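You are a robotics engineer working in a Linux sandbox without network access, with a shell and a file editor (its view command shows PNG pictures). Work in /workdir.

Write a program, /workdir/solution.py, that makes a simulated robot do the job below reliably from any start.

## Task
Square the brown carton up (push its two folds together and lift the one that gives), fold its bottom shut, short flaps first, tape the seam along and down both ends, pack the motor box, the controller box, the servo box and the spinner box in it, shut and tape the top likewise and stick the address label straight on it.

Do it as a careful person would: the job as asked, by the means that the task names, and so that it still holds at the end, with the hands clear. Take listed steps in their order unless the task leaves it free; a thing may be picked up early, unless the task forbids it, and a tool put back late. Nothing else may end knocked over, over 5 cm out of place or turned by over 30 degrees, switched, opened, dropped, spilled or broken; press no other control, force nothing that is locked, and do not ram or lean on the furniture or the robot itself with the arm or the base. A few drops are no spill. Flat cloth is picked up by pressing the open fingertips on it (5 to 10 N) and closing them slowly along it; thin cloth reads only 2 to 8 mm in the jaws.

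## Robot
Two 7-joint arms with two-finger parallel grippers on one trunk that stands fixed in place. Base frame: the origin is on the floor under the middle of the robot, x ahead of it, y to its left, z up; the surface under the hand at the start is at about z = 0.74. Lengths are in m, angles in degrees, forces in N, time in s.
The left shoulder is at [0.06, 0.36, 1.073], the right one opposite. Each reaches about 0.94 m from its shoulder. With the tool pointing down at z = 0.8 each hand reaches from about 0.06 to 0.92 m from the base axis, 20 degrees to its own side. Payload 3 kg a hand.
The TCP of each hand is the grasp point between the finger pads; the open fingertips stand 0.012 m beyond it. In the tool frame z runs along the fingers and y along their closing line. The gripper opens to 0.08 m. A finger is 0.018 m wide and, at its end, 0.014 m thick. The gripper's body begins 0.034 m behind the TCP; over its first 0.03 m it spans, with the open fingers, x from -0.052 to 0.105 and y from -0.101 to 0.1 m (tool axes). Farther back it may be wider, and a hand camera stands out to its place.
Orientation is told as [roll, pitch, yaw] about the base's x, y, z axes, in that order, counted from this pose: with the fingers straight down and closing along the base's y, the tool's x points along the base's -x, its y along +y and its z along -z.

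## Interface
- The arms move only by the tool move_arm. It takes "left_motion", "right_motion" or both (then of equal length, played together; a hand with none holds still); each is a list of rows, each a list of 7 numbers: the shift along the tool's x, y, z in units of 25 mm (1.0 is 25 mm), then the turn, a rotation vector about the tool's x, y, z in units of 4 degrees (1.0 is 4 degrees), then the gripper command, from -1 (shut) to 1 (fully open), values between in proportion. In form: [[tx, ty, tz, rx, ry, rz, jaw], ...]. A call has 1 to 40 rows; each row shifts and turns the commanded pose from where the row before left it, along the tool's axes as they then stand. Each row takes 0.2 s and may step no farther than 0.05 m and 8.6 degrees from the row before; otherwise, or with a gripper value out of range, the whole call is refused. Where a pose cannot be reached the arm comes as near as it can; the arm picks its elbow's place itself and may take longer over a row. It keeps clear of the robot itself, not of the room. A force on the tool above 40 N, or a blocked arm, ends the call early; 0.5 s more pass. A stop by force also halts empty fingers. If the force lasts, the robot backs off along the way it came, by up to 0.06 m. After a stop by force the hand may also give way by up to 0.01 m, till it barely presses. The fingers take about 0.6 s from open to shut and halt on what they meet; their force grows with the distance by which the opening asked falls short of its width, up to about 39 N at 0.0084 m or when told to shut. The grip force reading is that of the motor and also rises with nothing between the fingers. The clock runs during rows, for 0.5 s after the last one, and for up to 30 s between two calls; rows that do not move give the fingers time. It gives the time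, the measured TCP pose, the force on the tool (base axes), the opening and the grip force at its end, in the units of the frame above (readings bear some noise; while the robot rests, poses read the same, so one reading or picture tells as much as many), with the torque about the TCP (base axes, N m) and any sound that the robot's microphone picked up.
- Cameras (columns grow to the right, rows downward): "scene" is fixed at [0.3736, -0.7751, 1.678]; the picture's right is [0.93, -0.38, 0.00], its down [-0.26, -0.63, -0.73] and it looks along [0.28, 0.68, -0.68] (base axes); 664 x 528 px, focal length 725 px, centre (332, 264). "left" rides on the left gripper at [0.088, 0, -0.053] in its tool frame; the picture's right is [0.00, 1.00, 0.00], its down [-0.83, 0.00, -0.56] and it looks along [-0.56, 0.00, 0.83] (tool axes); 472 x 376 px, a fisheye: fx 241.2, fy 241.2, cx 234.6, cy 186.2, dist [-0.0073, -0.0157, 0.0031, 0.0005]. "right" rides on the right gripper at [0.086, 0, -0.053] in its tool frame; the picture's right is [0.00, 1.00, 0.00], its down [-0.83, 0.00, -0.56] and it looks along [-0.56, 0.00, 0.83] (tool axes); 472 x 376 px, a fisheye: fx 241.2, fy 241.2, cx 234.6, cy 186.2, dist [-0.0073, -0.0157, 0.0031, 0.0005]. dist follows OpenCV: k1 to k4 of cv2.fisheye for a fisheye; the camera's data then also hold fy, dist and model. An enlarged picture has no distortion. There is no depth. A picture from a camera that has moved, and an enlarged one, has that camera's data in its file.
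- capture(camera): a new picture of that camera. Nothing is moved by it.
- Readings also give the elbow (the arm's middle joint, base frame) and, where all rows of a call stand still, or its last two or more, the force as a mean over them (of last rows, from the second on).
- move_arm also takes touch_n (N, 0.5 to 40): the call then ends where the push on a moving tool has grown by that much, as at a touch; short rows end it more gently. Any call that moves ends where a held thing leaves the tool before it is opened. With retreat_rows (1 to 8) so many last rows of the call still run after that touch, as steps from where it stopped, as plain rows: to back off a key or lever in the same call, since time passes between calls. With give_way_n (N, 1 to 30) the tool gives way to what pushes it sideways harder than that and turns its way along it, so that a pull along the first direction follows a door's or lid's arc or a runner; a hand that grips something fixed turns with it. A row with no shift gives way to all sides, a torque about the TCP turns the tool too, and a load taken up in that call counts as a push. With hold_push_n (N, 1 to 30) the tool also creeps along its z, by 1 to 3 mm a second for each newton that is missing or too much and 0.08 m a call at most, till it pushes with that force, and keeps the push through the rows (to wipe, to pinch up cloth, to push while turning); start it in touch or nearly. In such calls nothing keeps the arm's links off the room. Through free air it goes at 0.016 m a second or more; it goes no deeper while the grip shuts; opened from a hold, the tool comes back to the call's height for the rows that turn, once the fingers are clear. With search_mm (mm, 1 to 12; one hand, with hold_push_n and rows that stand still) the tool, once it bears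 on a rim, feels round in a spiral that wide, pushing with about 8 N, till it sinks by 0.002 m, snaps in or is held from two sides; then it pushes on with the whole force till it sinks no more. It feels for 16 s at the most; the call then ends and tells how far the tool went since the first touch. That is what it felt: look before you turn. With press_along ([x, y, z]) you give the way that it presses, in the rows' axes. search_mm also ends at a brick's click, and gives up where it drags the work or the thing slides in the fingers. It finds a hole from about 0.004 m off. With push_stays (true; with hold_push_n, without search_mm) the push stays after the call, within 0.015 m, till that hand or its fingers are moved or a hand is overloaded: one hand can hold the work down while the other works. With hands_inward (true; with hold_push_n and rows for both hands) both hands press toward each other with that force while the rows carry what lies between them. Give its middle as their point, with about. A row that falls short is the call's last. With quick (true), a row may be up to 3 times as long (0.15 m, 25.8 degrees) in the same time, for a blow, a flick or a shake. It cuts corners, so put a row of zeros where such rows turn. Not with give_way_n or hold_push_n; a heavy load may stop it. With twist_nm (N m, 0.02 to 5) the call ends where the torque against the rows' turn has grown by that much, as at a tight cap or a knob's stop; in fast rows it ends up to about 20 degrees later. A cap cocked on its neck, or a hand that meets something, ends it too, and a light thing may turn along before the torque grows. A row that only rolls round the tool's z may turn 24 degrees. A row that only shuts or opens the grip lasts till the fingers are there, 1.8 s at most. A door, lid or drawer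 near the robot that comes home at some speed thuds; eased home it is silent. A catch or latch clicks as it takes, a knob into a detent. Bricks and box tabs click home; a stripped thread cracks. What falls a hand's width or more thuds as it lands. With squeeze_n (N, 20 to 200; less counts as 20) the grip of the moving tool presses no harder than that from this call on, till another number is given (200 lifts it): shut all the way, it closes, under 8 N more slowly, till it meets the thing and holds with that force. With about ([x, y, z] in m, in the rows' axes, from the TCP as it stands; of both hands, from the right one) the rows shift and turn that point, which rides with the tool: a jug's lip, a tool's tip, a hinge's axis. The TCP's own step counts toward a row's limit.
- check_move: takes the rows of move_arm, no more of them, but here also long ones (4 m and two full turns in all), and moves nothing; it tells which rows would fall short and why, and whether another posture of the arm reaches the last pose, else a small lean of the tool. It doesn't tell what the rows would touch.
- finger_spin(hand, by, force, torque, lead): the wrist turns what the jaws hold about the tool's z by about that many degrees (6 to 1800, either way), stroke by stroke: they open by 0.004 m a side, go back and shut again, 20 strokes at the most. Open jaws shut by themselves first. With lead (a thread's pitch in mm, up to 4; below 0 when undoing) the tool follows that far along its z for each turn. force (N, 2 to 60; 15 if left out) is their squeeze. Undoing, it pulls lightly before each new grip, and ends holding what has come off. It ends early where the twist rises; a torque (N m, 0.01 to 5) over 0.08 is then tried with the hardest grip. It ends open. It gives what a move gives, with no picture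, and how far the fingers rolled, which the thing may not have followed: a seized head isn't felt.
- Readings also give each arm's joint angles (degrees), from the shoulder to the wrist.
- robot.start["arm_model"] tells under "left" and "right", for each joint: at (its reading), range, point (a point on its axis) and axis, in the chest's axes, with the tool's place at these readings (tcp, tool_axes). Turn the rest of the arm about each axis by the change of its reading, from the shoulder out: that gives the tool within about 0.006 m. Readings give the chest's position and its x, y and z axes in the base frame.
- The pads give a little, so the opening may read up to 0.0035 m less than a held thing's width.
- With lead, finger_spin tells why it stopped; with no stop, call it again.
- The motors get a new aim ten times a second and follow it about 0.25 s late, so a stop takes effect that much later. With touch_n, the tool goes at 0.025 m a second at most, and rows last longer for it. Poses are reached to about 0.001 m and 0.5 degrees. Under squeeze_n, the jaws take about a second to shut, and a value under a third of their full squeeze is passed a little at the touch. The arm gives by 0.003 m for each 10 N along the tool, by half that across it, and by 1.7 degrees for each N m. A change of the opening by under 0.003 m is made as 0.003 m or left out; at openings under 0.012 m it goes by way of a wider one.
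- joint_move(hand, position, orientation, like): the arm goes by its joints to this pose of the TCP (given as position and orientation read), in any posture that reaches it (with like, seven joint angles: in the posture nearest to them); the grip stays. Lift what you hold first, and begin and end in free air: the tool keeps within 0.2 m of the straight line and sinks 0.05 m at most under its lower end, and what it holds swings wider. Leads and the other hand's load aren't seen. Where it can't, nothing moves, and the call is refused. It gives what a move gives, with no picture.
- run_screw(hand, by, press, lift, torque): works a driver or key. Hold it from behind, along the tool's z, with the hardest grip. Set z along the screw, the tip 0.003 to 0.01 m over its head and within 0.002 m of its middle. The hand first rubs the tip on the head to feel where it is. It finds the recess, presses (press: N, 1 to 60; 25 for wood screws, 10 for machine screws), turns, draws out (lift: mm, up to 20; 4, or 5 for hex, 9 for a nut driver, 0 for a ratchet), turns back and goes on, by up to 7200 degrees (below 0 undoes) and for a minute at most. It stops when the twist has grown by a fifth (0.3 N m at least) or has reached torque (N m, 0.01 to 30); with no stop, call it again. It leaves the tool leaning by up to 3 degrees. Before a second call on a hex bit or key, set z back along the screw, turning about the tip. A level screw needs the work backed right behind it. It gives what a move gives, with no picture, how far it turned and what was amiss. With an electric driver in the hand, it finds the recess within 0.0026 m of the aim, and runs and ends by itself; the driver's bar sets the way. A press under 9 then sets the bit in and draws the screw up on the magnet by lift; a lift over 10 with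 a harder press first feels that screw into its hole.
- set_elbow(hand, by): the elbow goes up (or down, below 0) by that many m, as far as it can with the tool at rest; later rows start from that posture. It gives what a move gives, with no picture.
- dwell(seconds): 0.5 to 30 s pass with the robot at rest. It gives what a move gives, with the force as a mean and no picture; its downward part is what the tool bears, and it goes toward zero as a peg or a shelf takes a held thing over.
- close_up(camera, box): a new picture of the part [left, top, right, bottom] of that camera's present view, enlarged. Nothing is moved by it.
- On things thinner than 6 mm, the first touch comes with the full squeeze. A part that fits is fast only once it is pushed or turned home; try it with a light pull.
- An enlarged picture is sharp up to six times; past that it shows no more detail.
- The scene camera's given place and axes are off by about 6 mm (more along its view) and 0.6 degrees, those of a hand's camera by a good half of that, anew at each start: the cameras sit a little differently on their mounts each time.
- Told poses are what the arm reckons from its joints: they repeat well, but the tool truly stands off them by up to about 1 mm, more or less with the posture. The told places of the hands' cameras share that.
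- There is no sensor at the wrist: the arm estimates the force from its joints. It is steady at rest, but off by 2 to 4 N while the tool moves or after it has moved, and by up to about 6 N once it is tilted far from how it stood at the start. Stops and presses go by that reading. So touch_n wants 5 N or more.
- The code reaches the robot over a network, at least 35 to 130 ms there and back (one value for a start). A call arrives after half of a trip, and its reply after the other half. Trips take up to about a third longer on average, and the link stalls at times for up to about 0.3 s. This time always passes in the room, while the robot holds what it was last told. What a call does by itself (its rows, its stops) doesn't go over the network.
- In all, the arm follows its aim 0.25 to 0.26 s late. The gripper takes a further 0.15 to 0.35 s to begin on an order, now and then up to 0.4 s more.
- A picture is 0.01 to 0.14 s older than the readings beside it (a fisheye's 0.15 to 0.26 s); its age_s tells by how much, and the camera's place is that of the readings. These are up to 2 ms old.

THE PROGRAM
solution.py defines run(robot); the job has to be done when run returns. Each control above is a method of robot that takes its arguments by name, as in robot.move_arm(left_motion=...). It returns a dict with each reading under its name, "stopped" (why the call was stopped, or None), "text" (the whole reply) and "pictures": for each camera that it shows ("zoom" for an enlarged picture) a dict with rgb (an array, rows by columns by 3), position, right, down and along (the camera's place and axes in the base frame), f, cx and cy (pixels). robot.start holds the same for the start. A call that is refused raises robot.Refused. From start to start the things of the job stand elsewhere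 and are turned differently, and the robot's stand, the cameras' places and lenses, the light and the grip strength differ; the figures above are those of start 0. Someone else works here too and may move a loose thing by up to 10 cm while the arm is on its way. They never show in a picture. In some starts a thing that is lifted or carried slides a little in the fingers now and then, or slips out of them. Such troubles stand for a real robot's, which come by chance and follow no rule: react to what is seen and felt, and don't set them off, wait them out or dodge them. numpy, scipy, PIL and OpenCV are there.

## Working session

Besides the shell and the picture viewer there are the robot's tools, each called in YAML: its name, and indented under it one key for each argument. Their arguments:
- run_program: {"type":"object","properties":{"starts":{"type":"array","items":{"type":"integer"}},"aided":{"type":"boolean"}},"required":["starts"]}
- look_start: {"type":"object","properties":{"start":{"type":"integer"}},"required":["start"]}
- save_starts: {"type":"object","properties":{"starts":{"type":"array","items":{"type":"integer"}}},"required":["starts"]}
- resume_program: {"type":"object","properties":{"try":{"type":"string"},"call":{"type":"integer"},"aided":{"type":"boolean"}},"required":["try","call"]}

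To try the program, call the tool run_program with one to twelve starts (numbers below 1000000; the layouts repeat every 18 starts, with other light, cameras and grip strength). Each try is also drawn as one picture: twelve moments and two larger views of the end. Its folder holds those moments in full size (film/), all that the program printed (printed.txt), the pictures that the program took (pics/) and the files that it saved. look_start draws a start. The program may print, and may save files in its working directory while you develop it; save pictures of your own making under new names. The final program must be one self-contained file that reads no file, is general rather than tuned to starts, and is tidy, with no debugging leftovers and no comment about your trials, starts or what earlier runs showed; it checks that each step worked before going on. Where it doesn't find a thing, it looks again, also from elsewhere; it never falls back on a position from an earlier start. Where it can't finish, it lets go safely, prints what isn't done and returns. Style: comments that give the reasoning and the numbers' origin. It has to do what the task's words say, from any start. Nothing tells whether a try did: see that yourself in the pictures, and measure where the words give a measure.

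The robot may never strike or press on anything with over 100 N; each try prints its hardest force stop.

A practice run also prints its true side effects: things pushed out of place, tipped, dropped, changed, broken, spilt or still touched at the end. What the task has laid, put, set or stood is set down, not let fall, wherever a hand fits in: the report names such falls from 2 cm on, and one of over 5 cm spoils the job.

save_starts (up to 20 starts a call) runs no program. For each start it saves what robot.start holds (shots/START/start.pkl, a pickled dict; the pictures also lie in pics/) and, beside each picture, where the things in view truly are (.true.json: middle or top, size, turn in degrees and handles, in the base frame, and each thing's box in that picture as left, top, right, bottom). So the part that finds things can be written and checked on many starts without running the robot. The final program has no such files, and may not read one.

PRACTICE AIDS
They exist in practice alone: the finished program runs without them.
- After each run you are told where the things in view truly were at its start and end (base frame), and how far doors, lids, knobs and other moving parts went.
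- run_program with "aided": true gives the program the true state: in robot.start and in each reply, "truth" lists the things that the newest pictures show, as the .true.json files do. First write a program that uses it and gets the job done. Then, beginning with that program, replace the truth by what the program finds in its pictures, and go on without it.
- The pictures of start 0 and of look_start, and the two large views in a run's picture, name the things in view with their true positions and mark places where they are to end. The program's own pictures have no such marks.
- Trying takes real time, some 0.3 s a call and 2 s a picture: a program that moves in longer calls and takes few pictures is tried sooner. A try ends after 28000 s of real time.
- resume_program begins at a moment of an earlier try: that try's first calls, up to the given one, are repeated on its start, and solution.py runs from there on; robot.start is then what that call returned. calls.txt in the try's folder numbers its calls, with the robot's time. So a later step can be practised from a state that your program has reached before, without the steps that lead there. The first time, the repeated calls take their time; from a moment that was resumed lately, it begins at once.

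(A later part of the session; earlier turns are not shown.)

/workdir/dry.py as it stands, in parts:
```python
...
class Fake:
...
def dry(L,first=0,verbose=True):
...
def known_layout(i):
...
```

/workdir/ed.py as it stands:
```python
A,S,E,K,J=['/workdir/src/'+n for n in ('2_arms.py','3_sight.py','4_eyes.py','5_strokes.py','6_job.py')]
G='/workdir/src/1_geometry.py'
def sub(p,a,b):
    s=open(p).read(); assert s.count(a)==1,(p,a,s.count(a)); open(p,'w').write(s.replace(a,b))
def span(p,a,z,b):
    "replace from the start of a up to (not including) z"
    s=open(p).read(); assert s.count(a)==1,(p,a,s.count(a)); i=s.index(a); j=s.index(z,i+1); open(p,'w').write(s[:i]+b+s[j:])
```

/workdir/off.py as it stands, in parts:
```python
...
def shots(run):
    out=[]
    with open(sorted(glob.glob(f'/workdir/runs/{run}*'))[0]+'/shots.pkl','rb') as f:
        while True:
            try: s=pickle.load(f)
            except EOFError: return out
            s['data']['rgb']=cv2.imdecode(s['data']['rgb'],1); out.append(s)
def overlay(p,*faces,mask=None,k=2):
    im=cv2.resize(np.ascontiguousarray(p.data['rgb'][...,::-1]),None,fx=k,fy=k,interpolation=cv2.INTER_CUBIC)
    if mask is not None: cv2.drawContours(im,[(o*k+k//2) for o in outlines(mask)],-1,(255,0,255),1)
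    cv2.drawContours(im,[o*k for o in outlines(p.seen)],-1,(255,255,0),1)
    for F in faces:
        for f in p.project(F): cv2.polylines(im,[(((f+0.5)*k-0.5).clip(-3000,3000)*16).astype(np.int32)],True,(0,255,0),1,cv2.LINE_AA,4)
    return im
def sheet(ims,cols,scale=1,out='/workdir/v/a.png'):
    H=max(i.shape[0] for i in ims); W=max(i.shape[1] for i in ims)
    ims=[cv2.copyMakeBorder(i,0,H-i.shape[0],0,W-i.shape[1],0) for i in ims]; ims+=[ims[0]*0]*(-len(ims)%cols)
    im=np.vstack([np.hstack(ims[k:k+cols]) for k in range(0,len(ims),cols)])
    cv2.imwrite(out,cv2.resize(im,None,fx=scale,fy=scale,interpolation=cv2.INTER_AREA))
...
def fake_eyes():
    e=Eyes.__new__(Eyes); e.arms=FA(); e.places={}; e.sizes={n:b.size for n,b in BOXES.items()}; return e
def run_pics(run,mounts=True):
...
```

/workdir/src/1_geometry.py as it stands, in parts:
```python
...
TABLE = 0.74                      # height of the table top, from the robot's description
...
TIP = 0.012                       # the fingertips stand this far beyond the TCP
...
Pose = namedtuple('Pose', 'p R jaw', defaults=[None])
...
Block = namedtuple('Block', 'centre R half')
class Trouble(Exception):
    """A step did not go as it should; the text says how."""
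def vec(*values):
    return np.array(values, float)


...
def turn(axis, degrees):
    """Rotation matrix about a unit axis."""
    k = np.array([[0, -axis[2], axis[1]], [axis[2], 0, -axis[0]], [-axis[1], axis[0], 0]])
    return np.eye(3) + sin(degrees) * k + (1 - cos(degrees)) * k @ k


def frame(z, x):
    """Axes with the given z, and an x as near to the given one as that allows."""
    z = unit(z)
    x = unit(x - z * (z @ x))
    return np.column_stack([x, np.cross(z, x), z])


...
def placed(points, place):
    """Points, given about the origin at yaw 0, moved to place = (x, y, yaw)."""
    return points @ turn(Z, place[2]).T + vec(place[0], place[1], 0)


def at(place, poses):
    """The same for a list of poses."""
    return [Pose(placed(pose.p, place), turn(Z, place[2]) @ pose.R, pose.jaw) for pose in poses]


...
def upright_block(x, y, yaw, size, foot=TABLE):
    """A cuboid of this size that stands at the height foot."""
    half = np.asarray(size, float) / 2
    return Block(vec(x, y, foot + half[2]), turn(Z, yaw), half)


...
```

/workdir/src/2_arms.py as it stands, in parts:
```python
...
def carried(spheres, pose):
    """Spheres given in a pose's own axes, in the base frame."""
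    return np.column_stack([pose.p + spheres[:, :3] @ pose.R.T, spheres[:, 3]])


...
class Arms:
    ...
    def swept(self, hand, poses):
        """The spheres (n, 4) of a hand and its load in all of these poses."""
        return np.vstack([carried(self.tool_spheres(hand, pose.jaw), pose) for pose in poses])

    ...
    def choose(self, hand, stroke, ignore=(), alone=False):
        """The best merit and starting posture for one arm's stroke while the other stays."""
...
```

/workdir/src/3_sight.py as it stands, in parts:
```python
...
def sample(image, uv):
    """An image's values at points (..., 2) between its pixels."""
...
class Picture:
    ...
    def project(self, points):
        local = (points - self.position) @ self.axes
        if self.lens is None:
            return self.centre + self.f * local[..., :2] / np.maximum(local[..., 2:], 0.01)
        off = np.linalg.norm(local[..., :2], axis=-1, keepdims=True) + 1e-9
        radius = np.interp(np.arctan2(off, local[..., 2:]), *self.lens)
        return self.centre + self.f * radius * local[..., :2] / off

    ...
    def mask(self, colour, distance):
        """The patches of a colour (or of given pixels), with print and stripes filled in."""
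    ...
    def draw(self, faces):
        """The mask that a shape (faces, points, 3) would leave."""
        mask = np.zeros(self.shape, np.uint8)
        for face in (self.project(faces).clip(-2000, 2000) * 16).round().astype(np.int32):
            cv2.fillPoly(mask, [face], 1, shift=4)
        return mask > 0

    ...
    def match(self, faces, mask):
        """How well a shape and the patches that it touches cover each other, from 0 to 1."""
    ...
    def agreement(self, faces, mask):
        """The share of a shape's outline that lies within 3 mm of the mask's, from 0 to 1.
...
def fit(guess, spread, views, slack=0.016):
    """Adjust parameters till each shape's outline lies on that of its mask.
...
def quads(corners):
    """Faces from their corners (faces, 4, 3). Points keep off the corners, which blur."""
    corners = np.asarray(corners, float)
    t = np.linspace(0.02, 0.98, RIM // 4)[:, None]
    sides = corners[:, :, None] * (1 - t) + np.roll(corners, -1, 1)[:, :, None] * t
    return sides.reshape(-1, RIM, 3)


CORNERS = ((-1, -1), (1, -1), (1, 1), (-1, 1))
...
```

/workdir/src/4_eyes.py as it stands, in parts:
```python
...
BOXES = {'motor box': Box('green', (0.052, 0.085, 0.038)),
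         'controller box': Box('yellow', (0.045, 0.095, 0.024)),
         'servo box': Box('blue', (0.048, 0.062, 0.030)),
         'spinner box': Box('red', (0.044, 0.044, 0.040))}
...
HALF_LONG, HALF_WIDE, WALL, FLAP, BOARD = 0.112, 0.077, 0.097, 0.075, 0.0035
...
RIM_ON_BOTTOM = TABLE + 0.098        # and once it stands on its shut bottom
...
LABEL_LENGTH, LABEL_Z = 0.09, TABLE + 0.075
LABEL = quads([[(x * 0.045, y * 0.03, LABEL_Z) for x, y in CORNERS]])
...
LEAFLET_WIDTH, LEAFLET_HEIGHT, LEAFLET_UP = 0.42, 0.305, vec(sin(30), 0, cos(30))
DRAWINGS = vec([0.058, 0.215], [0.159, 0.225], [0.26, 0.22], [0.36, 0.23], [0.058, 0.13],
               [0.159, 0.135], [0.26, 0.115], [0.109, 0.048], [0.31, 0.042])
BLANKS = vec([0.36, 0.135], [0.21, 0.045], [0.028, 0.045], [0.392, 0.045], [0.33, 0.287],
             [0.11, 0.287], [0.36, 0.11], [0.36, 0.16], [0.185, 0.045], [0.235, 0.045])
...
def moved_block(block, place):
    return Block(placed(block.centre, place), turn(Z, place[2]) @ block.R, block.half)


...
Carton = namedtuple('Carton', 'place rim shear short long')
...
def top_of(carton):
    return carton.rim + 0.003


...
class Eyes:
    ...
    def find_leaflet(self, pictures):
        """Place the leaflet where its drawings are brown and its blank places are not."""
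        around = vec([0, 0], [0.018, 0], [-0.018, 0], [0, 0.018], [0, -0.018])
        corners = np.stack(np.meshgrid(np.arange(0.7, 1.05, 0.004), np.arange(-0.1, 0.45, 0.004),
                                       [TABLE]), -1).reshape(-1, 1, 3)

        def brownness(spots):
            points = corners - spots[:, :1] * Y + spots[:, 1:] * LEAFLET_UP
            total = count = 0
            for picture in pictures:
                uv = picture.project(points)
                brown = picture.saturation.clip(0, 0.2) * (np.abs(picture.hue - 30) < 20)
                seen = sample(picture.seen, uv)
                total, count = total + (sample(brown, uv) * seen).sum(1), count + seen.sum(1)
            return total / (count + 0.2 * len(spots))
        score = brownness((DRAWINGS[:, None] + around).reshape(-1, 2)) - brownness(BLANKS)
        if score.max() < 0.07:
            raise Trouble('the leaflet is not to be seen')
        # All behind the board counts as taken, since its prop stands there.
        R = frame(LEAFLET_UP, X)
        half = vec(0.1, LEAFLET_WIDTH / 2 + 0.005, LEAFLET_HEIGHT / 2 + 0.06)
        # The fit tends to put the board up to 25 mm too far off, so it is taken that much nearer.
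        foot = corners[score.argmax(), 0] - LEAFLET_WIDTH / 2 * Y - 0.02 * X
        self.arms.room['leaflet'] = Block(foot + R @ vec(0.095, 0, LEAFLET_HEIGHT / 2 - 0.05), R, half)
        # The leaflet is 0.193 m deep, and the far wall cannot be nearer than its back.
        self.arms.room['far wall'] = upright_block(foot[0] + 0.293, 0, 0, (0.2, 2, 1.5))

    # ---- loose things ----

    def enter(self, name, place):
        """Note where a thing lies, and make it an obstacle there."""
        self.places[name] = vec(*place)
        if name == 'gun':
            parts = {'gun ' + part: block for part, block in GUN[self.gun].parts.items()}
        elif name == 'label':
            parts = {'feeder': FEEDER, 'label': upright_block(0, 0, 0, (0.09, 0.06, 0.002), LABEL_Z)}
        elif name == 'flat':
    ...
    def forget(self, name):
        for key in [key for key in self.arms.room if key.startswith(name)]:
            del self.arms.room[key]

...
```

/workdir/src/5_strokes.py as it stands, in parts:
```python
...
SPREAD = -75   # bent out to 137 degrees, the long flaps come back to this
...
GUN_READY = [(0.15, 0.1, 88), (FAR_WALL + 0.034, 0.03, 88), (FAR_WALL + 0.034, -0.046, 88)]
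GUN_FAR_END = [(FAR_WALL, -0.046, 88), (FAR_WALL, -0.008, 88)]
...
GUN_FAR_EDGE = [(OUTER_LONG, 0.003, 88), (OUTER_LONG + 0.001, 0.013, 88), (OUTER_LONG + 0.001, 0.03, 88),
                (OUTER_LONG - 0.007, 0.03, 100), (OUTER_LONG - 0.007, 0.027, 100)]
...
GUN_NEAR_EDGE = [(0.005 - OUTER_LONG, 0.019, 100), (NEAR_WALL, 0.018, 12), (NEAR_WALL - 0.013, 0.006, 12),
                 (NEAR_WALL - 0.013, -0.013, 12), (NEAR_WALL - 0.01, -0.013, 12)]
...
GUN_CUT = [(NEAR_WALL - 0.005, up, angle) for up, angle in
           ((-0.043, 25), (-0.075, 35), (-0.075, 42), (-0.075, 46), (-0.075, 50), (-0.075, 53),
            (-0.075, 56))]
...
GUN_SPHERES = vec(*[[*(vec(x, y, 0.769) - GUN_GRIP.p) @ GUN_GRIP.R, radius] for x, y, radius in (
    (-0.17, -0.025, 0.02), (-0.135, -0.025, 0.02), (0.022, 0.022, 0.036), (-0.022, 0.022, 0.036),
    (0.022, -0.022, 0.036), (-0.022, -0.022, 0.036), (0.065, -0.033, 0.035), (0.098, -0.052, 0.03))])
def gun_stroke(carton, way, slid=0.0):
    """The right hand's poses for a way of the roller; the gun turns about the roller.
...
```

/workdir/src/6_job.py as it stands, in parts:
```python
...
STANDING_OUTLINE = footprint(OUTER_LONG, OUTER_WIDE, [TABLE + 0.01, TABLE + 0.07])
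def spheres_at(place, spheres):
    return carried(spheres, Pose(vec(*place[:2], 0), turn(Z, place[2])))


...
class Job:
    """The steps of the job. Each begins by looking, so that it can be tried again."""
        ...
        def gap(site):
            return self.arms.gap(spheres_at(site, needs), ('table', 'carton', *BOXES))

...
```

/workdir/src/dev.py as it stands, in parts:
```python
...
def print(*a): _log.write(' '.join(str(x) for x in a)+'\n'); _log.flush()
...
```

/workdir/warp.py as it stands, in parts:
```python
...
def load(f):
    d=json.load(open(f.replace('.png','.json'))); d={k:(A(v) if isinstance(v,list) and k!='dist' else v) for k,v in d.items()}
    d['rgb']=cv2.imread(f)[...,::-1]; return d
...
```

resume_program:
  try: "077_start12"
  call: 637
  aided: true

```text
start 12: the program ran to its end; ended at 1032 s after 37 calls; force stops 0; side effects: parcel label is still touched; picture: runs/078_start12/film.png
truly, at the start (base frame, m): brown carton middle [0.555, -0.025, 0.742], turned -111.0 degrees; motor box middle [0.578, 0.208, 0.759], turned -134.0 degrees; brown carton inside top [0.516, -0.01, 0.818], turned -111.0 degrees; controller box middle [0.512, 0.376, 0.752], turned 104.0 degrees; servo box middle [0.688, 0.221, 0.755], turned 179.0 degrees; spinner box middle [0.673, 0.346, 0.76], turned -2.0 degrees; address label middle [0.895, 0.254, 0.815], turned -74.0 degrees; brown carton back bottom flap middle [0.422, -0.135, 0.751], turned to 0.0 degrees (shut 90.0, open 0.0); brown carton front bottom flap middle [0.475, 0.005, 0.742], turned to 0.0 degrees (shut 90.0, open 0.0); brown carton left bottom flap middle [0.491, 0.037, 0.748], turned to 0.0 degrees (shut 90.0, open 0.0); brown carton right bottom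 flap middle [0.413, -0.169, 0.744], turned to -0.0 degrees (shut 90.0, open 0.0); brown carton back wall middle [0.503, -0.165, 0.751], turned to 178.0 degrees (shut 90.0, open 0.0); brown carton left wall middle [0.568, 0.008, 0.748], turned to 2.0 degrees (shut 90.0, open 0.0); brown carton right wall middle [0.49, -0.199, 0.744], turned to 2.0 degrees (shut 90.0, open 0.0); brown carton back top flap middle [0.584, -0.196, 0.751], turned to 0.0 degrees (shut 90.0, open 0.0); brown carton left top flap middle [0.645, -0.021, 0.748], turned to 0.0 degrees (shut 90.0, open 0.0)
truly, at the end (base frame, m): brown carton middle [0.586, -0.081, 0.79], turned 178.0 degrees; address label middle [0.617, 0.034, 0.884], turned -92.0 degrees; brown carton back top flap middle [0.586, 0.035, 0.838], turned to 90.6 degrees (shut 90.0, open 0.0); brown carton front top flap middle [0.588, -0.042, 0.838], turned to 90.6 degrees (shut 90.0, open 0.0); brown carton right top flap middle [0.513, 0.0, 0.828], turned to 99.3 degrees (shut 90.0, open 0.0); brown carton left top flap middle [0.661, -0.008, 0.827], turned to 100.1 degrees (shut 90.0, open 0.0); brown carton back wall middle [0.588, 0.073, 0.79], turned to 91.8 degrees (shut 90.0, open 0.0); brown carton right wall middle [0.475, 0.001, 0.79], turned to 88.2 degrees (shut 90.0, open 0.0); brown carton left wall middle [0.699, -0.008, 0.79], turned to 88.2 degrees (shut 90.0, open 0.0); leaflet middle [0.882, -0.054, 0.873], turned -74.0 degrees; red tape gun middle [0.619, -0.371, 0.769], turned 0.0 degrees; label feeder middle [0.932, 0.265, 0.777], turned -74.0 degrees
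truly, parts that move: brown carton back bottom flap turns from 90 (shut) to 0 (open) degrees: 0 at the start, -0.3 to 90.7 on the way, 90.1 at the end; brown carton front bottom flap turns from 90 (shut) to 0 (open) degrees: 0 at the start, 0 to 90.7 on the way, 90.1 at the end; brown carton left bottom flap turns from 90 (shut) to 0 (open) degrees: 0 at the start, 0 to 172 on the way, 96.3 at the end; brown carton right bottom flap turns from 90 (shut) to 0 (open) degrees: -0 at the start, -0 to 172 on the way, 96.3 at the end; brown carton back wall turns from 90 (shut) to 0 (open) degrees: 178 at the start, 45 to 178 on the way, 91.8 at the end; brown carton left wall turns from 90 (shut) to 0 (open) degrees: 2 at the start, 2 to 135 on the way, 88.2 at the end; brown carton right wall turns from 90 (shut) to 0 (open) degrees: 2 at the start, 2 to 135 on the way, 88.2 at the end; brown carton back top flap turns from 90 (shut) to 0 (open) degrees: 0 at the start, -139.5 to 90.7 on the way, 90.6 at the end
```

```bash
cd /workdir; grep -v '^  \[' runs/078_start12/log.txt | cut -c1-150; python3 - <<'E'
from off import *
S=[s for s in run_pics('078_start12') if s['hand']=='right']
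P,c,side=pickle.load(open('runs/078_start12/lab.pkl','rb')); P=Pose(*P); c=Carton(*c)
def shape(x):
    L=(LABEL-LABEL_Z*Z+0.029*X)@turn(Z,x[2]).T+vec(x[0],x[1],0)
    R=frame(side*P.R[:,1]*1,P.R[:,2]); 
    if R[2,2]<0: R=R@np.diag([1,-1,-1])
    return P.p+TIP*P.R[:,2]+L@(R@turn(Y,x[3])).T
e=fake_eyes(); ims=[]
for s in S:
    p=s['pic']
    top = p.draw(placed(quads([[(x * HALF_LONG, y * HALF_WIDE, top_of(c)) for x, y in CORNERS]]),c.place))
    brown = np.median(p.saturation[top & p.mask('card', 0.24)])
    white = p.mask(top & p.seen & (p.saturation < brown / 2)& (p.value > 0.5), 0.24)
    x=fit([0,0,0,5],[0.006,0.006,8,3],[(p,white,shape)])
    print(x,p.match(shape(x),white),p.agreement(shape(x),white)); ims.append(overlay(p,shape(x),mask=white,k=1))
sheet(ims,4,0.85)
import re
for f in sorted(glob.glob('runs/*/known.pkl')):
    k=pickle.load(open(f,'rb'))
    if 'leaflet' in k: print(f.split('start')[1].split('/')[0],k['leaflet']['centre'][:2],k['leaflet']['yaw'])
E

```

```text
spot label 0.97 [ 0.895  0.255 16.228] err -0.1,0.5,0.2
L Pose(p=array([0.5874, 0.0363, 0.9255]), R=array([[ 0.0454,  0.7686,  0.6381],
       [ 0.999 , -0.0349, -0.029 ],
       [-0.    ,  0.6388, -0.7694]]), jaw=0.0003)
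T the right camera cannot be brought to look at [0.61 0.03 0.89]
T the right camera cannot be brought to look at [0.61 0.03 0.89]
T the right camera cannot be brought to look at [0.61 0.03 0.89]
[ 0.0095 -0.0023  0.1852  3.758 ] 0.8120395157660325 0.8719346049046321
15 [0.917, -0.003] -84.0
15 [0.917, -0.003] -84.0
15 [0.917, -0.003] -84.0
15 [0.917, -0.003] -84.0
15 [0.917, -0.003] -84.0
15 [0.917, -0.003] -84.0
15 [0.917, -0.003] -84.0
15 [0.917, -0.003] -84.0
15 [0.917, -0.003] -84.0
15 [0.917, -0.003] -84.0
15 [0.917, -0.003] -84.0
0 [0.984, -0.07] -90.0
1 [0.918, -0.047] -92.0
2 [0.926, -0.063] -89.0
3 [0.91, 0.015] -89.0
4 [0.973, -0.096] -87.0
8 [0.928, 0.016] -91.0
0 [0.984, -0.07] -90.0
1 [0.918, -0.047] -92.0
10 [0.943, -0.129] -90.0
2 [0.926, -0.063] -89.0
5 [0.48, -0.826] 0.0
6 [0.973, -0.046] -90.0
7 [0.983, 0.01] -92.0
8 [0.43, -0.776] 0.0
3 [0.91, 0.015] -89.0
5 [0.951, -0.083] -97.0
11 [0.936, -0.009] -92.0
12 [0.888, -0.031] -77.0
13 [0.956, -0.056] -90.0
3 [0.91, 0.015] -89.0
4 [0.973, -0.096] -87.0
9 [0.48, -0.776] 0.0
```

View /workdir/v/a.png

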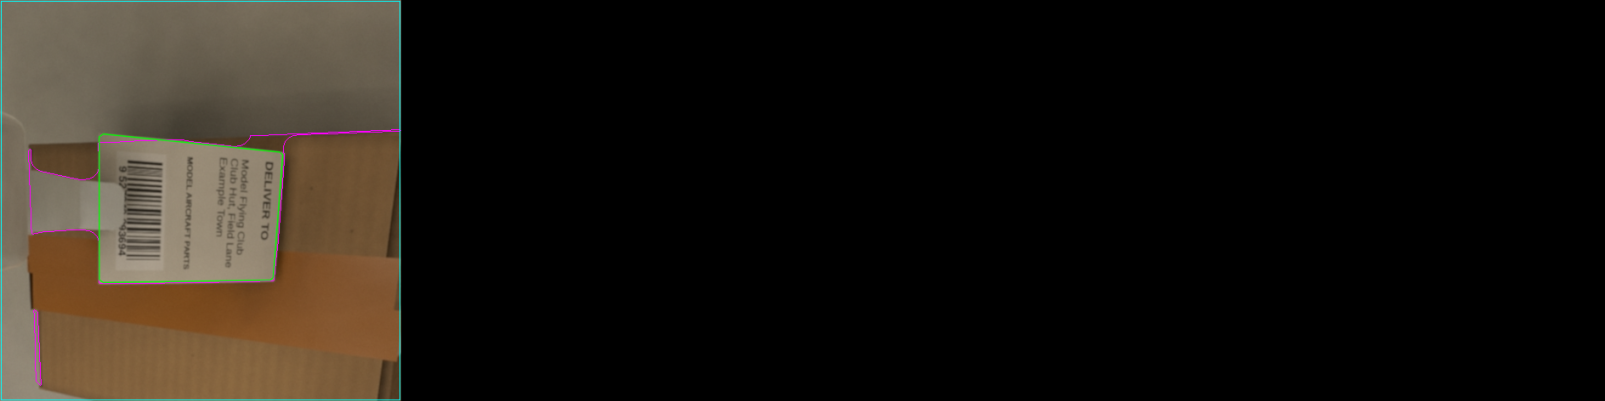

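```bash
cd /workdir; python3 - <<'E'
from off import *
for d in sorted(glob.glob('runs/07[0578]*'))+sorted(glob.glob('runs/06[6-9]*')):
    if not os.path.exists(d+'/shots.pkl'): continue
    last=None; out=''
    with open(d+'/shots.pkl','rb') as f:
        while True:
            try: s=pickle.load(f)
            except EOFError: break
            t=s['truth'].get('leaflet')
            if t and t['centre'][0]>0.7:
                v=(*t['centre'][:2],t['yaw'])
                if last is None or abs(v[0]-last[0])+abs(v[1]-last[1])>0.003: out+=f" [{s['n']} {s['tag'][:12]}]{v}"; last=v
    print(d[5:],out)
E
```

```text
075_start3  [53 look round](0.91, 0.015, -89.0)
075_start5  [56 look round](0.951, -0.083, -97.0)
077_start11  [14 look round](0.936, -0.009, -92.0)
077_start12  [9 look round](0.876, -0.058, -71.0) [54 look round](0.888, -0.03, -77.0)
077_start13  [15 look round](0.956, -0.056, -90.0)
077_start3  [52 look round](0.91, 0.015, -89.0)
077_start4  [31 look round](0.973, -0.096, -87.0)
077_start9  [56 look round](0.984, -0.02, -90.0)
078_start12  [649 ](0.888, -0.03, -77.0)
066_start0  [55 look round](0.984, -0.07, -90.0)
066_start1  [55 look round](0.918, -0.047, -92.0)
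066_start10  [6 look round](0.943, -0.129, -90.0)
066_start2  [31 look round](0.926, -0.063, -89.0)
066_start5  [56 look round](0.951, -0.083, -97.0)
066_start6  [32 look round](0.973, -0.046, -90.0)
066_start7  [14 look round](0.983, 0.01, -92.0)
066_start8  [14 look round](0.928, 0.016, -91.0)
067_start5 
068_start3 
068_start5 
069_start3 
```

```bash
cd /workdir; sed -n '/^== 0/,/^== 1/p' runs/077_start12/log.txt | cut -c1-110 | head -64; python3 - <<'E'
from off import *
for s in shots('077_start12')[:14]:
    t=s['truth'].get('leaflet'); print(s['n'],s['hand'],t and (t['centre'],t['yaw'],t['tilt']))
for f in glob.glob('shots/12/pics/*.true.json'):
    print(f,[(t['centre'],t['yaw']) for t in json.load(open(f)) if t['name']=='leaflet'] if isinstance(json.load(open(f)),list) else str(json.load(open(f)))[:100])
E
```

```text
== 0 look round (after call 0, t=0.0, real 0)
  [1]j R 554,-240,1074 F0,1,-1 w80 q11,9,-1,104,10,92,6  | C=555,-25,742,y-111,t0
  [2]d  | 
  [4]j R 612,-226,1115 F0,-0,-1 w80 q13,-2,-0,116,3,60,12  | lw=2
  [5]d  | 
  [7]j L 612,297,1115 F1,0,-1 w80 q2,-4,3,118,4,60,4  | 
  [8]d  | 
spot flat 0.97 [   0.525   -0.101 -110.76 ] err -3.2,-6.3,0.2
spot gun 0.92 [ 0.643 -0.365  1.006] err -8.5,-2.1,0.0
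spot label 0.75 [ 0.898  0.257 14.229] err 3.2,3.0,-1.8
spot motor box 0.92 [  0.579   0.207 226.631] err 1.3,-0.5,0.6
spot controller box 0.95 [  0.511   0.377 103.741] err -0.8,0.6,-0.3
spot servo box 0.77 [  0.694   0.219 357.526] err 5.9,-1.6,-1.5
spot spinner box 0.86 [ 0.673  0.347 -1.854] err -0.4,0.8,0.1
  [10]j L 450,329,1100 F1,-1,0 w80 q1,-29,3,143,1,66,3  | 
  [11]m L 450,331,1100 F0,-0,0 w80  | 
  [12]j R 554,-120,1046 F-1,0,-1 w80 q18,7,5,112,8,72,20  | 
  [13]d  | 
spot flat 0.96 [   0.524   -0.101 -110.942] err -4.5,-6.4,0.1
  [15]j R 507,-101,1022 F-0,0,-1 w80 q22,-1,8,126,2,57,28  | 
  [16]d  | 
  [18]j R 514,-110,1021 F-0,-0,-1 w80 q21,-0,8,126,-0,57,-11  | 
  [19]j R 521,-118,1021 F0,0,-2 w80 q21,-0,8,126,-3,56,-50  | 
  [20]d  | 
  [22]j R 510,-110,969 F0,0,-1 w80 q50,6,-22,126,7,57,-3  | 
  [23]j R 511,-106,958 F-0,0,-0 w80 q86,14,-59,125,19,58,43  | 
  [24]j R 521,-85,1022 F-1,0,-1 w80 q115,21,-90,124,29,58,90  | 
  [25]d  | 
  [27]j R 566,-179,970 F-1,1,-0 w80 q76,18,-59,120,18,61,60  | 
  [28]j R 598,-276,962 F-0,1,-1 w80 q37,16,-30,115,9,65,29  | 
  [29]j R 622,-385,998 F0,1,-1 w80 q-2,14,-1,110,-1,69,-2  | 
  [30]d  | 
spot gun 0.98 [ 0.652 -0.365  0.595] err 0.0,-1.5,-0.4
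  [32]j R 450,-330,1100 F1,0,-1 w80 q5,-29,-0,143,0,66,4  | 
  [33]m R 450,-330,1100 F0,-0,-1 w80  | 
  [34]j L 552,151,1106 F0,-0,0 w80 q19,-1,2,114,7,72,18  | 
  [35]j L 559,-74,1044 F1,1,1 w80 q37,26,0,85,13,77,33  | 
  [36]d  | 
spot flat 0.97 [   0.528   -0.095 -110.475] err 0.3,0.1,0.5
  [38]j L 512,-95,1021 F2,1,0 w80 q45,20,-0,98,3,64,44  | 
  [39]d  | 
  [41]j L 518,-95,989 F0,-0,0 w80 q65,25,-25,98,16,64,76  | 
  [42]j L 525,-111,1022 F1,1,-0 w80 q87,30,-51,97,30,64,108  | 
  [43]d  | 
  [45]j L 524,-93,996 F0,0,-2 w80 q71,26,-32,97,18,64,60  | 
  [46]j L 524,-84,997 F1,0,1 w80 q61,24,-20,98,10,64,12  | 
  [47]j L 525,-79,1021 F1,1,-1 w80 q46,20,-2,98,-1,65,-36  | 
  [48]d  | 
  [50]j L 660,0,986 F1,0,-1 w80 q32,27,-0,95,-4,51,-80  | 
  [51]j L 770,119,954 F1,-0,-1 w80 q19,34,0,92,-6,36,-123  | 
  [52]j L 845,266,925 F1,1,-1 w80 q6,42,1,89,-7,21,-167  | 
  [53]d  | 
spot label 0.97 [ 0.895  0.255 16.175] err -0.1,0.6,0.2
  [55]j L 798,253,914 F1,0,0 w80 q7,37,2,94,-6,31,-122  | 
  [56]j L 745,240,906 F2,-0,-0 w80 q9,32,1,100,-1,40,-78  | 
  [57]j L 686,226,905 F-1,-0,-1 w80 q11,28,0,105,3,49,-35  | 
  [58]j L 623,213,908 F1,-1,-1 w80 q13,23,0,110,6,58,10  | 
  [59]d  | 
spot motor box 0.99 [ 0.579  0.208 46.252] err 1.3,0.2,0.3
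  [61]j L 555,376,908 F-0,-1,-0 w80 q-1,11,-1,129,-0,52,-1  | 
  [62]d  | 
spot controller box 0.97 [  0.513   0.376 103.751] err 1.2,0.2,-0.2
  [64]j L 665,309,914 F0,0,-0 w80 q3,27,2,103,1,62,4  | 
  [65]j L 738,223,908 F-2,2,-0 w80 q9,42,2,78,3,71,9  | 
3 right None
6 right None
9 left ([0.876, -0.058, 0.873], -71.0, 0)
14 right None
17 right None
21 right None
26 right None
31 right None
37 left None
40 left None
44 left None
49 left None
54 left ([0.888, -0.03, 0.873], -77.0, 0)
60 left ([0.888, -0.03, 0.873], -77.0, 0)
shots/12/pics/000_scene.true.json {'time_s': 0.0, 'things': [{'name': 'brown carton', 'centre': [0.555, -0.025, 0.742], 'size': [0.22,
shots/12/pics/000_right.true.json {'time_s': 0.0, 'things': [{'name': 'brown carton', 'centre': [0.555, -0.025, 0.742], 'size': [0.22,
shots/12/pics/000_left.true.json {'time_s': 0.0, 'things': [{'name': 'brown carton', 'centre': [0.555, -0.025, 0.742], 'size': [0.22,
```

View /workdir/runs/077_start12/pics/000_scene.png

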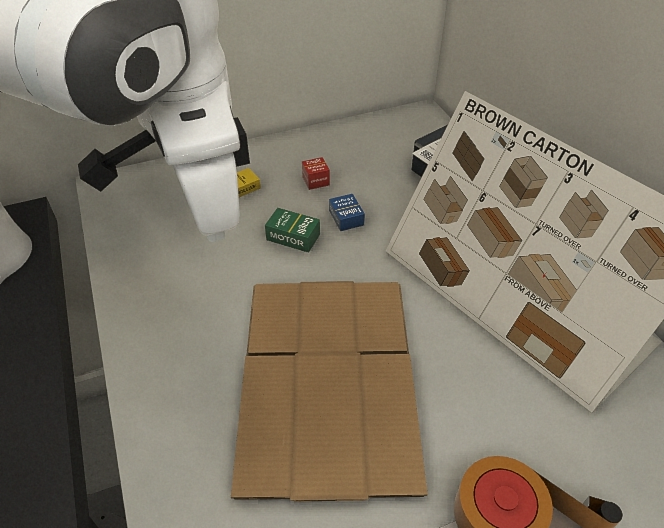

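```bash
cd /workdir; ls shots | tr '\n' ' '; python3 - <<'E'
from off import *
for i in sorted(int(x) for x in os.listdir('shots')):
    r=set()
    for f in glob.glob(f'shots/{i}/pics/*.true.json'):
        r|={(tuple(t['centre'][:2]),t['yaw'],tuple(t['size'])) for t in json.load(open(f))['things'] if t['name']=='leaflet' and t['centre'][0]>0.7}
    print(i,r or '',end='; ')
print()
seen={}
for d in sorted(glob.glob('runs/0[5-7]*')):
    if os.path.exists(d+'/shots.pkl') and os.path.exists(d+'/state_00.b64'): seen[int(d.split('start')[1])]=d
print(sorted(seen.items()))
E
cat lay.py | head -30; cat dry.py
```

```text
0 1 10 11 12 13 14 15 16 17 2 3 4 5 6 7 8 9 0 ; 1 {((0.918, -0.047), -92.0, (0.42, 0.193, 0.265))}; 2 ; 3 ; 4 ; 5 ; 6 ; 7 {((0.983, 0.01), -92.0, (0.42, 0.193, 0.265))}; 8 ; 9 ; 10 {((0.943, -0.129), -90.0, (0.42, 0.193, 0.265))}; 11 {((0.936, -0.009), -92.0, (0.42, 0.193, 0.265))}; 12 ; 13 ; 14 {((0.907, 0.061), -89.0, (0.42, 0.193, 0.265))}; 15 ; 16 ; 17 ; 
[(0, 'runs/066_start0'), (1, 'runs/066_start1'), (2, 'runs/066_start2'), (3, 'runs/077_start3'), (4, 'runs/077_start4'), (5, 'runs/075_start5'), (6, 'runs/066_start6'), (7, 'runs/066_start7'), (8, 'runs/066_start8'), (9, 'runs/077_start9'), (10, 'runs/066_start10'), (11, 'runs/077_start11'), (12, 'runs/077_start12'), (13, 'runs/077_start13'), (15, 'runs/053_start15')]
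import json,glob,numpy as np,cv2
def layout(i):
    d={}
    for f in glob.glob(f'shots/{i}/pics/*.true.json'):
        for t in json.load(open(f))['things']: d[t['name']]=t
    return d
if __name__=='__main__':
    S=330; ims=[]
    for i in range(18):
        d=layout(i); im=np.full((S,int(S*1.25),3),255,np.uint8)
        px=lambda P:np.c_[(0.6-np.atleast_2d(P)[:,1])*S,(1.15-np.atleast_2d(P)[:,0])*S].round().astype(np.int32)
        def rect(c,yaw,a,b,col,w=1):
            u=np.array([np.cos(np.radians(yaw)),np.sin(np.radians(yaw))]); v=np.array([-u[1],u[0]])
            cv2.polylines(im,[px(np.array([np.array(c[:2])+s*u+t*v for s,t in((a[0],b[0]),(a[1],b[0]),(a[1],b[1]),(a[0],b[1]))]))],True,col,w)
        rect((0.59,-0.05),0,(-.114,.114),(-.079,.079),(200,200,200)); rect((0.44,-0.075),-90,(-.11,.26),(-.123,.123),(220,220,220))
        for n,t in d.items():
            if n=='brown carton': rect(t['centre'],t['yaw'],(-.11,.26),(-.123,.123),(30,90,150),2); rect(t['centre'],t['yaw'],(.04,.04),(0,.123),(30,90,150))
            elif n=='red tape gun':
                rect(t['centre'],t['yaw'],(-.151,-.024),(-.027,-.005),(0,0,255)); rect(t['centre'],t['yaw'],(.129,.153),(-.063,-.039),(0,0,0))
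                u=np.array([np.cos(np.radians(t['yaw'])),np.sin(np.radians(t['yaw']))]); cv2.circle(im,tuple(px(np.array(t['centre'][:2])+.035*u+.007*np.array([-u[1],u[0]]))[0]),int(.054*S),(0,140,255),1)
            elif 'carton' not in n and 'size' in t and 'centre' in t:
                col={'mot':(0,150,0),'con':(0,200,220),'ser':(255,0,0),'spi':(0,0,255)}.get(n[:3],(90,90,90)); s=t['size']; rect(t['centre'],t['yaw'],(-s[0]/2,s[0]/2),(-s[1]/2,s[1]/2),col)
        cv2.putText(im,str(i),(5,20),0,0.6,(0,0,0)); cv2.rectangle(im,(0,0),im.shape[1::-1],(0,0,0)); ims.append(im)
        print(i,*[f"{n.split()[-1]}({d[n]['centre'][0]:.2f},{d[n]['centre'][1]:.2f},{d[n]['yaw']:.0f})" for n in('brown carton','red tape gun','address label','leaflet') if n in d],[n for n in d if 'carton' not in n and 'box' not in n and n not in('red tape gun','address label','leaflet','label feeder')])
    cv2.imwrite('v/a.png',np.vstack([np.hstack(ims[k:k+5]+[ims[0]*0]*(5-len(ims[k:k+5]))) for k in range(0,18,5)]))
# kinematic dry run: fake robot + eyes that are told the truth
from off import *
import off,zlib,base64,sys,traceback
class Fake:
    class Refused(Exception): pass
    def __init__(s):
        s.start=pickle.load(open('shots/15/start.pkl','rb')); s.q={h:vec(*s.start[h+'_joint angles']) for h in SIDE}; s.w={h:0.08 for h in SIDE}; s.n=0; s.held=0.022; s.worst=(1,''); s.tag=''
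        s.cmd={h:s.fk(h) for h in SIDE}
    def fk(s,h): o,a=chain(h,s.q[h][None]); return Pose(o[0,7],a[0,7])
    def reply(s,text=''):
        s.n+=1; r=dict(stopped=None,text=text,time_s=0)
        for h in SIDE:
            p=s.fk(h); r.update({h+'_position':p.p,h+'_orientation':Rotation.from_matrix(p.R@DOWN).as_euler('xyz',degrees=True),h+'_gripper_width':s.w[h] or s.held,h+'_wrist_force':[0,0,0],h+'_joint angles':s.q[h]})
        return r
    def dwell(s,seconds): return s.reply()
    def joint_move(s,hand,position,orientation,like): s.q[hand]=vec(*like); s.cmd[hand]=s.fk(hand); return s.reply()
    def move_arm(s,**a):
        text=''; hs=[h for h in SIDE if h+'_motion' in a]
        for k in range(len(a[hs[0]+'_motion'])):
            for h in hs:
                row=vec(*a[h+'_motion'][k]); c=s.cmd[h]
                assert np.linalg.norm(row[:3])<=2 and np.linalg.norm(row[3:6])<=2.15
                s.cmd[h]=Pose(c.p+c.R@row[:3]*0.025,c.R@Rotation.from_rotvec(row[3:6]*4,degrees=True).as_matrix()); s.w[h]=(row[6]+1)*0.04
                q,m=pursue(h,s.q[h][None],s.cmd[h],4); s.q[h]=q[0]
                if m[0]>0.003: text='out of reach'
            A=s.arms; A.reading=s.reply(); s.n-=1
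            b={h:A.body(h,s.q[h][None]) for h in SIDE}; g=sphere_gap(*b['left'],*b['right'])[0]
            if g<s.worst[0]: s.worst=(round(g,3),'arms '+s.tag)
            for h in hs:
                for n,blk in A.room.items():
                    if n not in('table','mast') and not n.startswith(('carton','unseen')) and 'column' not in n and not any(w in s.tag for w in n.split()[:1]) and not(n.startswith('gun') and 'tape' in s.tag) and not (n=='feeder' and 'label' in s.tag) and n!=s.skip:
                        g=clearance([blk],b[h][0][:,2:],b[h][1][2:])[0]
                        if g<s.worst[0]: s.worst=(round(g,3),f'{h}-{n} in {s.tag}')
        return s.reply(text)
off.print=lambda *a:None
def dry(L,first=0,verbose=True):
    r=Fake(); job=Job(r); a,e=job.arms,job.eyes; r.arms=a; r.skip=None; notes=[]
    for n,x in L['places'].items(): e.enter(n,x)
    e.forget('unseen'); a.room['left wall']=upright_block(0.65,L['wall']+0.1,0,(2,0.2,1.5))
    R=frame(LEAFLET_UP,X); foot=vec(L['leaf'][0]-0.0965-0.008,L['leaf'][1],TABLE)
    a.room['leaflet']=Block(foot+R@vec(0.095,0,LEAFLET_HEIGHT/2-0.05),R,vec(0.1,0.215,LEAFLET_HEIGHT/2+0.06)); a.room['far wall']=upright_block(foot[0]+0.293,0,0,(0.2,2,1.5))
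    e.glance=e.zoom=lambda *k:None; e.unmoved=lambda *k:True
    e.spot=lambda n,*k:(1.0,e.places[n])
    off.fit_carton=lambda c,p:(1.0,c); off.shows_tape=lambda *k:True; e.seam_shows=lambda c:False; e.label_on=lambda c,x:(e.look('left',placed(x+top_of(c)*Z,c.place),0.11,0.24),x)[1]; _f=iter(range(10**6)); a.force=lambda h:(vec(0,SIDE[h]*40,0)*next(_f) if 'stand' in r.tag or 'over' in r.tag else vec(0,0,0))
    def press(h,way,f,reach):
        a.nudge(h,way*(0.021 if f==12 and way[2]<-0.99 else 0.005))
        if 'pack' in r.tag: pass
    a.press=press
    _ma=job.move_aside
    def ma(n): notes.append('aside '+n); r.skip=n; _ma(n); r.skip=None
    job.move_aside=ma
    _cs=job.choose_site
    def cs(*k): x=_cs(*k); notes.append(str(x.round(2))); return x
    job.choose_site=cs
    if hasattr(off,'dry_patch'): off.dry_patch(job,r)
    for i,(what,step) in enumerate(job.steps()):
        if i==0: continue
        r.tag=what; t=time.time()
        if what.startswith('pack'):
            n=what[9:]; r.held=BOXES[n].size[int(SLOTS[n].lengthwise)]
        else: r.held=0.022 if 'tape' in what else 0.002
        for k in range(3):
            try: step(); break
            except Trouble as tr: notes.append(f'[{i}] {tr}')
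        else: return False,notes,r.worst
        if verbose: print(i,what,r.n,f'{time.time()-t:.1f}s',r.worst)
    return True,notes,r.worst
def known_layout(i):
    T=layout(i)
    for f in glob.glob('runs/*/known0.pkl'):
        if int(f.split('start')[1].split('/')[0])%18==i: T.update(pickle.load(open(f,'rb')))
    P={n:true_place(T,n) for n in('flat','gun','label',*BOXES)}
    if any(v is None for v in P.values()): return None
    wall=0.55
    for f in glob.glob('runs/*/log.txt'):
        if int(f.split('start')[1].split('/')[0])%18==i:
            for l in open(f):
                if l.startswith('wall'): wall=float(l.split()[1])
    return dict(places=P,wall=wall,leaf=T['leaflet']['centre'] if 'leaflet' in T else (0.93,-0.03))
if __name__=='__main__':
    for i in map(int,sys.argv[1:]):
        L=known_layout(i); print(i,L and dry(L,verbose=len(sys.argv)==2),flush=True)
```

```bash
cd /workdir; python3 - <<'E'
from ed import *
span(E,"        around = vec([0, 0], [0.018, 0]","\n    # ---- loose things ----",'''        around = vec([0, 0], [0.018, 0], [-0.018, 0], [0, 0.018], [0, -0.018])
        feet = vec(*product(np.arange(0.7, 1.05, 0.005), np.arange(-0.3, 0.25, 0.005), [TABLE]))

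        def brownness(spots, yaw):
            board = (LEAFLET_WIDTH / 2 - spots[:, :1]) * Y + spots[:, 1:] * LEAFLET_UP
            total = count = 0
            for picture in pictures:
                uv = picture.project(feet[:, None] + board @ turn(Z, yaw).T)
                brown = picture.saturation.clip(0, 0.2) * (np.abs(picture.hue - 30) < 20)
                seen = sample(picture.seen, uv)
                total, count = total + (sample(brown, uv) * seen).sum(1), count + seen.sum(1)
            return total / (count + 0.2 * len(spots))
        yaws = np.arange(-24, 25, 3)
        scores = vec(*[brownness((DRAWINGS[:, None] + around).reshape(-1, 2), yaw) - brownness(BLANKS, yaw)
                       for yaw in yaws])
        if scores.max() < 0.07:
            raise Trouble('the leaflet is not to be seen')
        # Many places score nearly alike; their mean is steadier than the best of them.
        i, j = np.nonzero(scores > 0.93 * scores.max())
        place = vec(*feet[j, :2].mean(0), yaws[i].mean())
        print('leaflet', place, scores.max(), len(i))
        # All behind the board counts as taken, since its prop stands there. The fit tends to
        # put the board up to 25 mm too far off, so it is taken that much nearer.
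        R = frame(LEAFLET_UP, X)
        self.arms.room['leaflet'] = moved_block(
            Block(vec(-0.02, 0, TABLE) + R @ vec(0.095, 0, LEAFLET_HEIGHT / 2 - 0.05), R,
                  vec(0.1, LEAFLET_WIDTH / 2 + 0.005, LEAFLET_HEIGHT / 2 + 0.06)), place)
        # The leaflet is 0.193 m deep, and the far wall cannot be nearer than its back.
        self.arms.room['far wall'] = upright_block(place[0] + 0.273, 0, 0, (0.2, 2, 1.5))
''')
E
cat > t11.py <<'E'
from off import *
import off,builtins
runs=['066_start0','066_start1','066_start2','077_start3','077_start4','075_start5','066_start6','066_start7','066_start8','077_start9','066_start10','077_start11','077_start12','077_start13','053_start15']
for r in runs:
    S=run_pics(r,False); P=[s['pic'] for s in S[1:3]]
    T=next((s['truth']['leaflet'] for s in S if 'leaflet' in s['truth'] and s['truth']['leaflet']['centre'][0]>0.7),None)
    y=T['yaw']+90; foot=vec(*T['centre'])-0.0965*turn(Z,y)@X
    e=fake_eyes(); t=time.time()
    off.print=lambda _,p,s,n:builtins.print(r,f'foot {foot[0]:.3f} {foot[1]:.3f} {y:.0f} err {(p[0]-foot[0])*1e3:.0f} {(p[1]-foot[1])*1e3:.0f} {p[2]-y:.1f} score {s:.2f} n{n} {time.time()-t:.1f}s')
    e.find_leaflet(P)
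E
python3 t11.py
```

```text
066_start0 foot 0.887 -0.070 0 err 5 -14 2.5 score 0.13 n86 1.7s
066_start1 foot 0.822 -0.044 -2 err 10 -7 2.9 score 0.14 n61 1.7s
066_start2 foot 0.830 -0.065 1 err 15 -6 2.1 score 0.14 n53 1.7s
077_start3 foot 0.814 0.013 1 err 8 -6 2.6 score 0.13 n48 1.8s
077_start4 foot 0.877 -0.101 3 err 18 -8 2.3 score 0.14 n90 1.8s
075_start5 foot 0.855 -0.071 -7 err 18 -8 2.3 score 0.13 n98 1.8s
066_start6 foot 0.876 -0.046 0 err 14 -9 4.0 score 0.13 n85 1.7s
066_start7 foot 0.887 0.013 -2 err 14 -8 3.4 score 0.13 n69 1.9s
066_start8 foot 0.832 0.018 -1 err 14 -8 2.6 score 0.13 n65 1.8s
077_start9 foot 0.887 -0.020 0 err 8 -9 0.8 score 0.13 n76 1.8s
066_start10 foot 0.846 -0.129 0 err 11 -8 2.9 score 0.14 n84 1.9s
077_start11 foot 0.840 -0.006 -2 err 16 -6 1.9 score 0.14 n72 1.8s
077_start12 foot 0.785 -0.089 19 err 10 -7 0.6 score 0.14 n64 1.8s
077_start13 foot 0.859 -0.056 0 err 13 -9 2.6 score 0.13 n92 1.6s
053_start15 foot 0.821 -0.013 6 err 10 -8 1.9 score 0.13 n53 1.5s
```

```bash
cd /workdir; python3 - <<'E'
from ed import *
span(E,"        # Many places score nearly alike","\n    # ---- loose things ----",'''        # Many places score nearly alike. Their mean is steady to 7 mm, once its bias (measured
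        # against true places) is taken off.
        i, j = np.nonzero(scores > 0.93 * scores.max())
        self.enter_leaflet(vec(*feet[j, :2].mean(0), yaws[i].mean()) - vec(0.012, -0.008, 2.3))

    def enter_leaflet(self, place):
        """All behind the board counts as taken, since its prop stands there."""
        R = frame(LEAFLET_UP, X)
        self.arms.room['leaflet'] = moved_block(
            Block(TABLE * Z + R @ vec(0.09, 0, LEAFLET_HEIGHT / 2 - 0.05), R,
                  vec(0.1, LEAFLET_WIDTH / 2 + 0.005, LEAFLET_HEIGHT / 2 + 0.06)), place)
        # The leaflet is 0.193 m deep, and the far wall cannot be nearer than its back corners.
        back = placed(vec([0.185, 0.21, 0], [0.185, -0.21, 0]), place)[:, 0].max()
        self.arms.room['far wall'] = upright_block(back + 0.1, 0, 0, (0.2, 2, 1.5))
''')
p='/workdir/dry.py'
span(p,"    R=frame(LEAFLET_UP,X); foot","    e.glance=e.zoom","    y=L['leaf'][2]+90; e.enter_leaflet(vec(*(vec(*L['leaf'][:2],0)-0.0965*turn(Z,y)@X)[:2],y))\n")
sub(p,"leaf=T['leaflet']['centre'] if 'leaflet' in T else (0.93,-0.03))","leaf=(0.876,-0.058,-71) if i==12 else (*T['leaflet']['centre'][:2],T['leaflet']['yaw']) if 'leaflet' in T and T['leaflet']['centre'][0]>0.7 else (0.93,-0.03,-90))")
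sub(p,"if l.startswith('wall'): wall","if l.startswith('wall') and len(l.split())==2: wall")
E
cat > t12.py <<'E'
from dry import *
L=known_layout(12); r=Fake(); job=Job(r); arms,e=job.arms,job.eyes; r.arms=arms
for n,x in L['places'].items(): e.enter(n,x)
e.forget('unseen'); y=L['leaf'][2]+90; e.enter_leaflet(vec(*(vec(*L['leaf'][:2],0)-0.0965*turn(Z,y)@X)[:2],y))
upright = Carton(vec(0, 0, 0), RIM_ON_BOTTOM, 0, (0, 0), (SPREAD, SPREAD))
taping = gun_stroke(upright, GUN_READY + GUN_FAR_END + GUN_FAR_EDGE + GUN_NEAR_EDGE + GUN_CUT)
needs = np.vstack([STANDING_OUTLINE, arms.swept('right', taping[::3]),*[carried(GUN_SPHERES, pose) for pose in taping[:4]]])
for x in (0.55,0.57,0.59):
  for y in (0.03,0,-0.03,-0.06):
    print(x,y,*[f"| {yaw}: {arms.gap(spheres_at((x,y,yaw),needs),('table','carton',*BOXES))*1e3:4.0f} {arms.choose('right', at(vec(x,y,yaw), taping), ('carton', *BOXES), alone=True)[0]:5.2f}" for yaw in (-3,-10,-17,-24)])
E
python3 t12.py
```

```text
0.55 0.03 | -3:    3 -1.00 | -10:   13 -1.00 | -17:   26 -1.00 | -24:   35 -1.00
0.55 0 | -3:   11 -1.00 | -10:   22 -1.00 | -17:   34 -1.00 | -24:   43 -1.00
0.55 -0.03 | -3:   20 -1.00 | -10:   30 -1.00 | -17:   43 -1.00 | -24:   52 -1.00
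0.55 -0.06 | -3:   28 -1.00 | -10:   39 -1.00 | -17:   51 -1.00 | -24:   60 -1.00
0.57 0.03 | -3:  -13 -0.04 | -10:   -3 -1.00 | -17:   10 -1.00 | -24:   19 -1.00
0.57 0 | -3:   -5  0.08 | -10:    5 -1.00 | -17:   18 -1.00 | -24:   27 -1.00
0.57 -0.03 | -3:    4 -0.02 | -10:   14 -1.00 | -17:   27 -1.00 | -24:   36 -1.00
0.57 -0.06 | -3:   12 -1.00 | -10:   22 -1.00 | -17:   35 -1.00 | -24:   44 -1.00
0.59 0.03 | -3:  -30  0.23 | -10:  -20 -1.00 | -17:   -7 -1.00 | -24:    2 -1.00
0.59 0 | -3:  -21  0.37 | -10:  -11 -1.00 | -17:    2 -1.00 | -24:   11 -1.00
0.59 -0.03 | -3:  -13  0.13 | -10:   -3 -1.00 | -17:   10 -1.00 | -24:   19 -1.00
0.59 -0.06 | -3:   -4 -0.03 | -10:    6 -1.00 | -17:   19 -1.00 | -24:   28 -1.00
```

```bash
cd /workdir; sed -i 's/for x in (0.55,0.57,0.59):/for x in (0.53,0.55,0.57,0.59):/; s/for y in (0.03,0,-0.03,-0.06):/for y in (0,-0.03,-0.06,-0.09):/; s/(-3,-10,-17,-24)/(1,5,9,13,18)/' t12.py; python3 t12.py
```

```text
0.53 0 | 1:   23 -1.00 | 5:   19 -1.00 | 9:   17 -1.00 | 13:   15 -0.05 | 18:   14 -1.00
0.53 -0.03 | 1:   32 -1.00 | 5:   28 -1.00 | 9:   25 -1.00 | 13:   23 -1.00 | 18:   22 -1.00
0.53 -0.06 | 1:   40 -1.00 | 5:   36 -1.00 | 9:   34 -1.00 | 13:   32 -1.00 | 18:   31 -1.00
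0.53 -0.09 | 1:   49 -1.00 | 5:   45 -1.00 | 9:   42 -1.00 | 13:   40 -1.00 | 18:   22 -1.00
0.55 0 | 1:    7 -0.03 | 5:    3 -1.00 | 9:    0 -1.00 | 13:   -2  0.00 | 18:   -3  0.03
0.55 -0.03 | 1:   15 -1.00 | 5:   12 -1.00 | 9:    9 -1.00 | 13:    7 -1.00 | 18:    6 -1.00
0.55 -0.06 | 1:   24 -1.00 | 5:   20 -1.00 | 9:   17 -1.00 | 13:   15 -1.00 | 18:   14 -1.00
0.55 -0.09 | 1:   32 -1.00 | 5:   28 -1.00 | 9:   26 -1.00 | 13:   24 -1.00 | 18:   23 -1.00
0.57 0 | 1:  -10  0.13 | 5:  -13  0.01 | 9:  -16  0.08 | 13:  -18  0.30 | 18:  -19  0.20
0.57 -0.03 | 1:   -1 -1.00 | 5:   -5  0.04 | 9:   -8  0.13 | 13:  -10  0.06 | 18:  -11  0.07
0.57 -0.06 | 1:    7 -1.00 | 5:    4 -0.03 | 9:    1 -1.00 | 13:   -1 -1.00 | 18:   -2  0.03
0.57 -0.09 | 1:   16 -1.00 | 5:   12 -1.00 | 9:    9 -1.00 | 13:    7 -1.00 | 18:    6  0.05
0.59 0 | 1:  -26  0.31 | 5:  -30  0.39 | 9:  -33  0.17 | 13:  -34  0.39 | 18:  -35  0.36
0.59 -0.03 | 1:  -17  0.16 | 5:  -21  0.12 | 9:  -24  0.27 | 13:  -26  0.22 | 18:  -27  0.25
0.59 -0.06 | 1:   -9  0.07 | 5:  -13  0.07 | 9:  -16  0.10 | 13:  -18  0.05 | 18:  -19  0.23
0.59 -0.09 | 1:   -1 -1.00 | 5:   -4 -0.06 | 9:   -7 -1.00 | 13:   -9 -0.01 | 18:  -10  0.24
```

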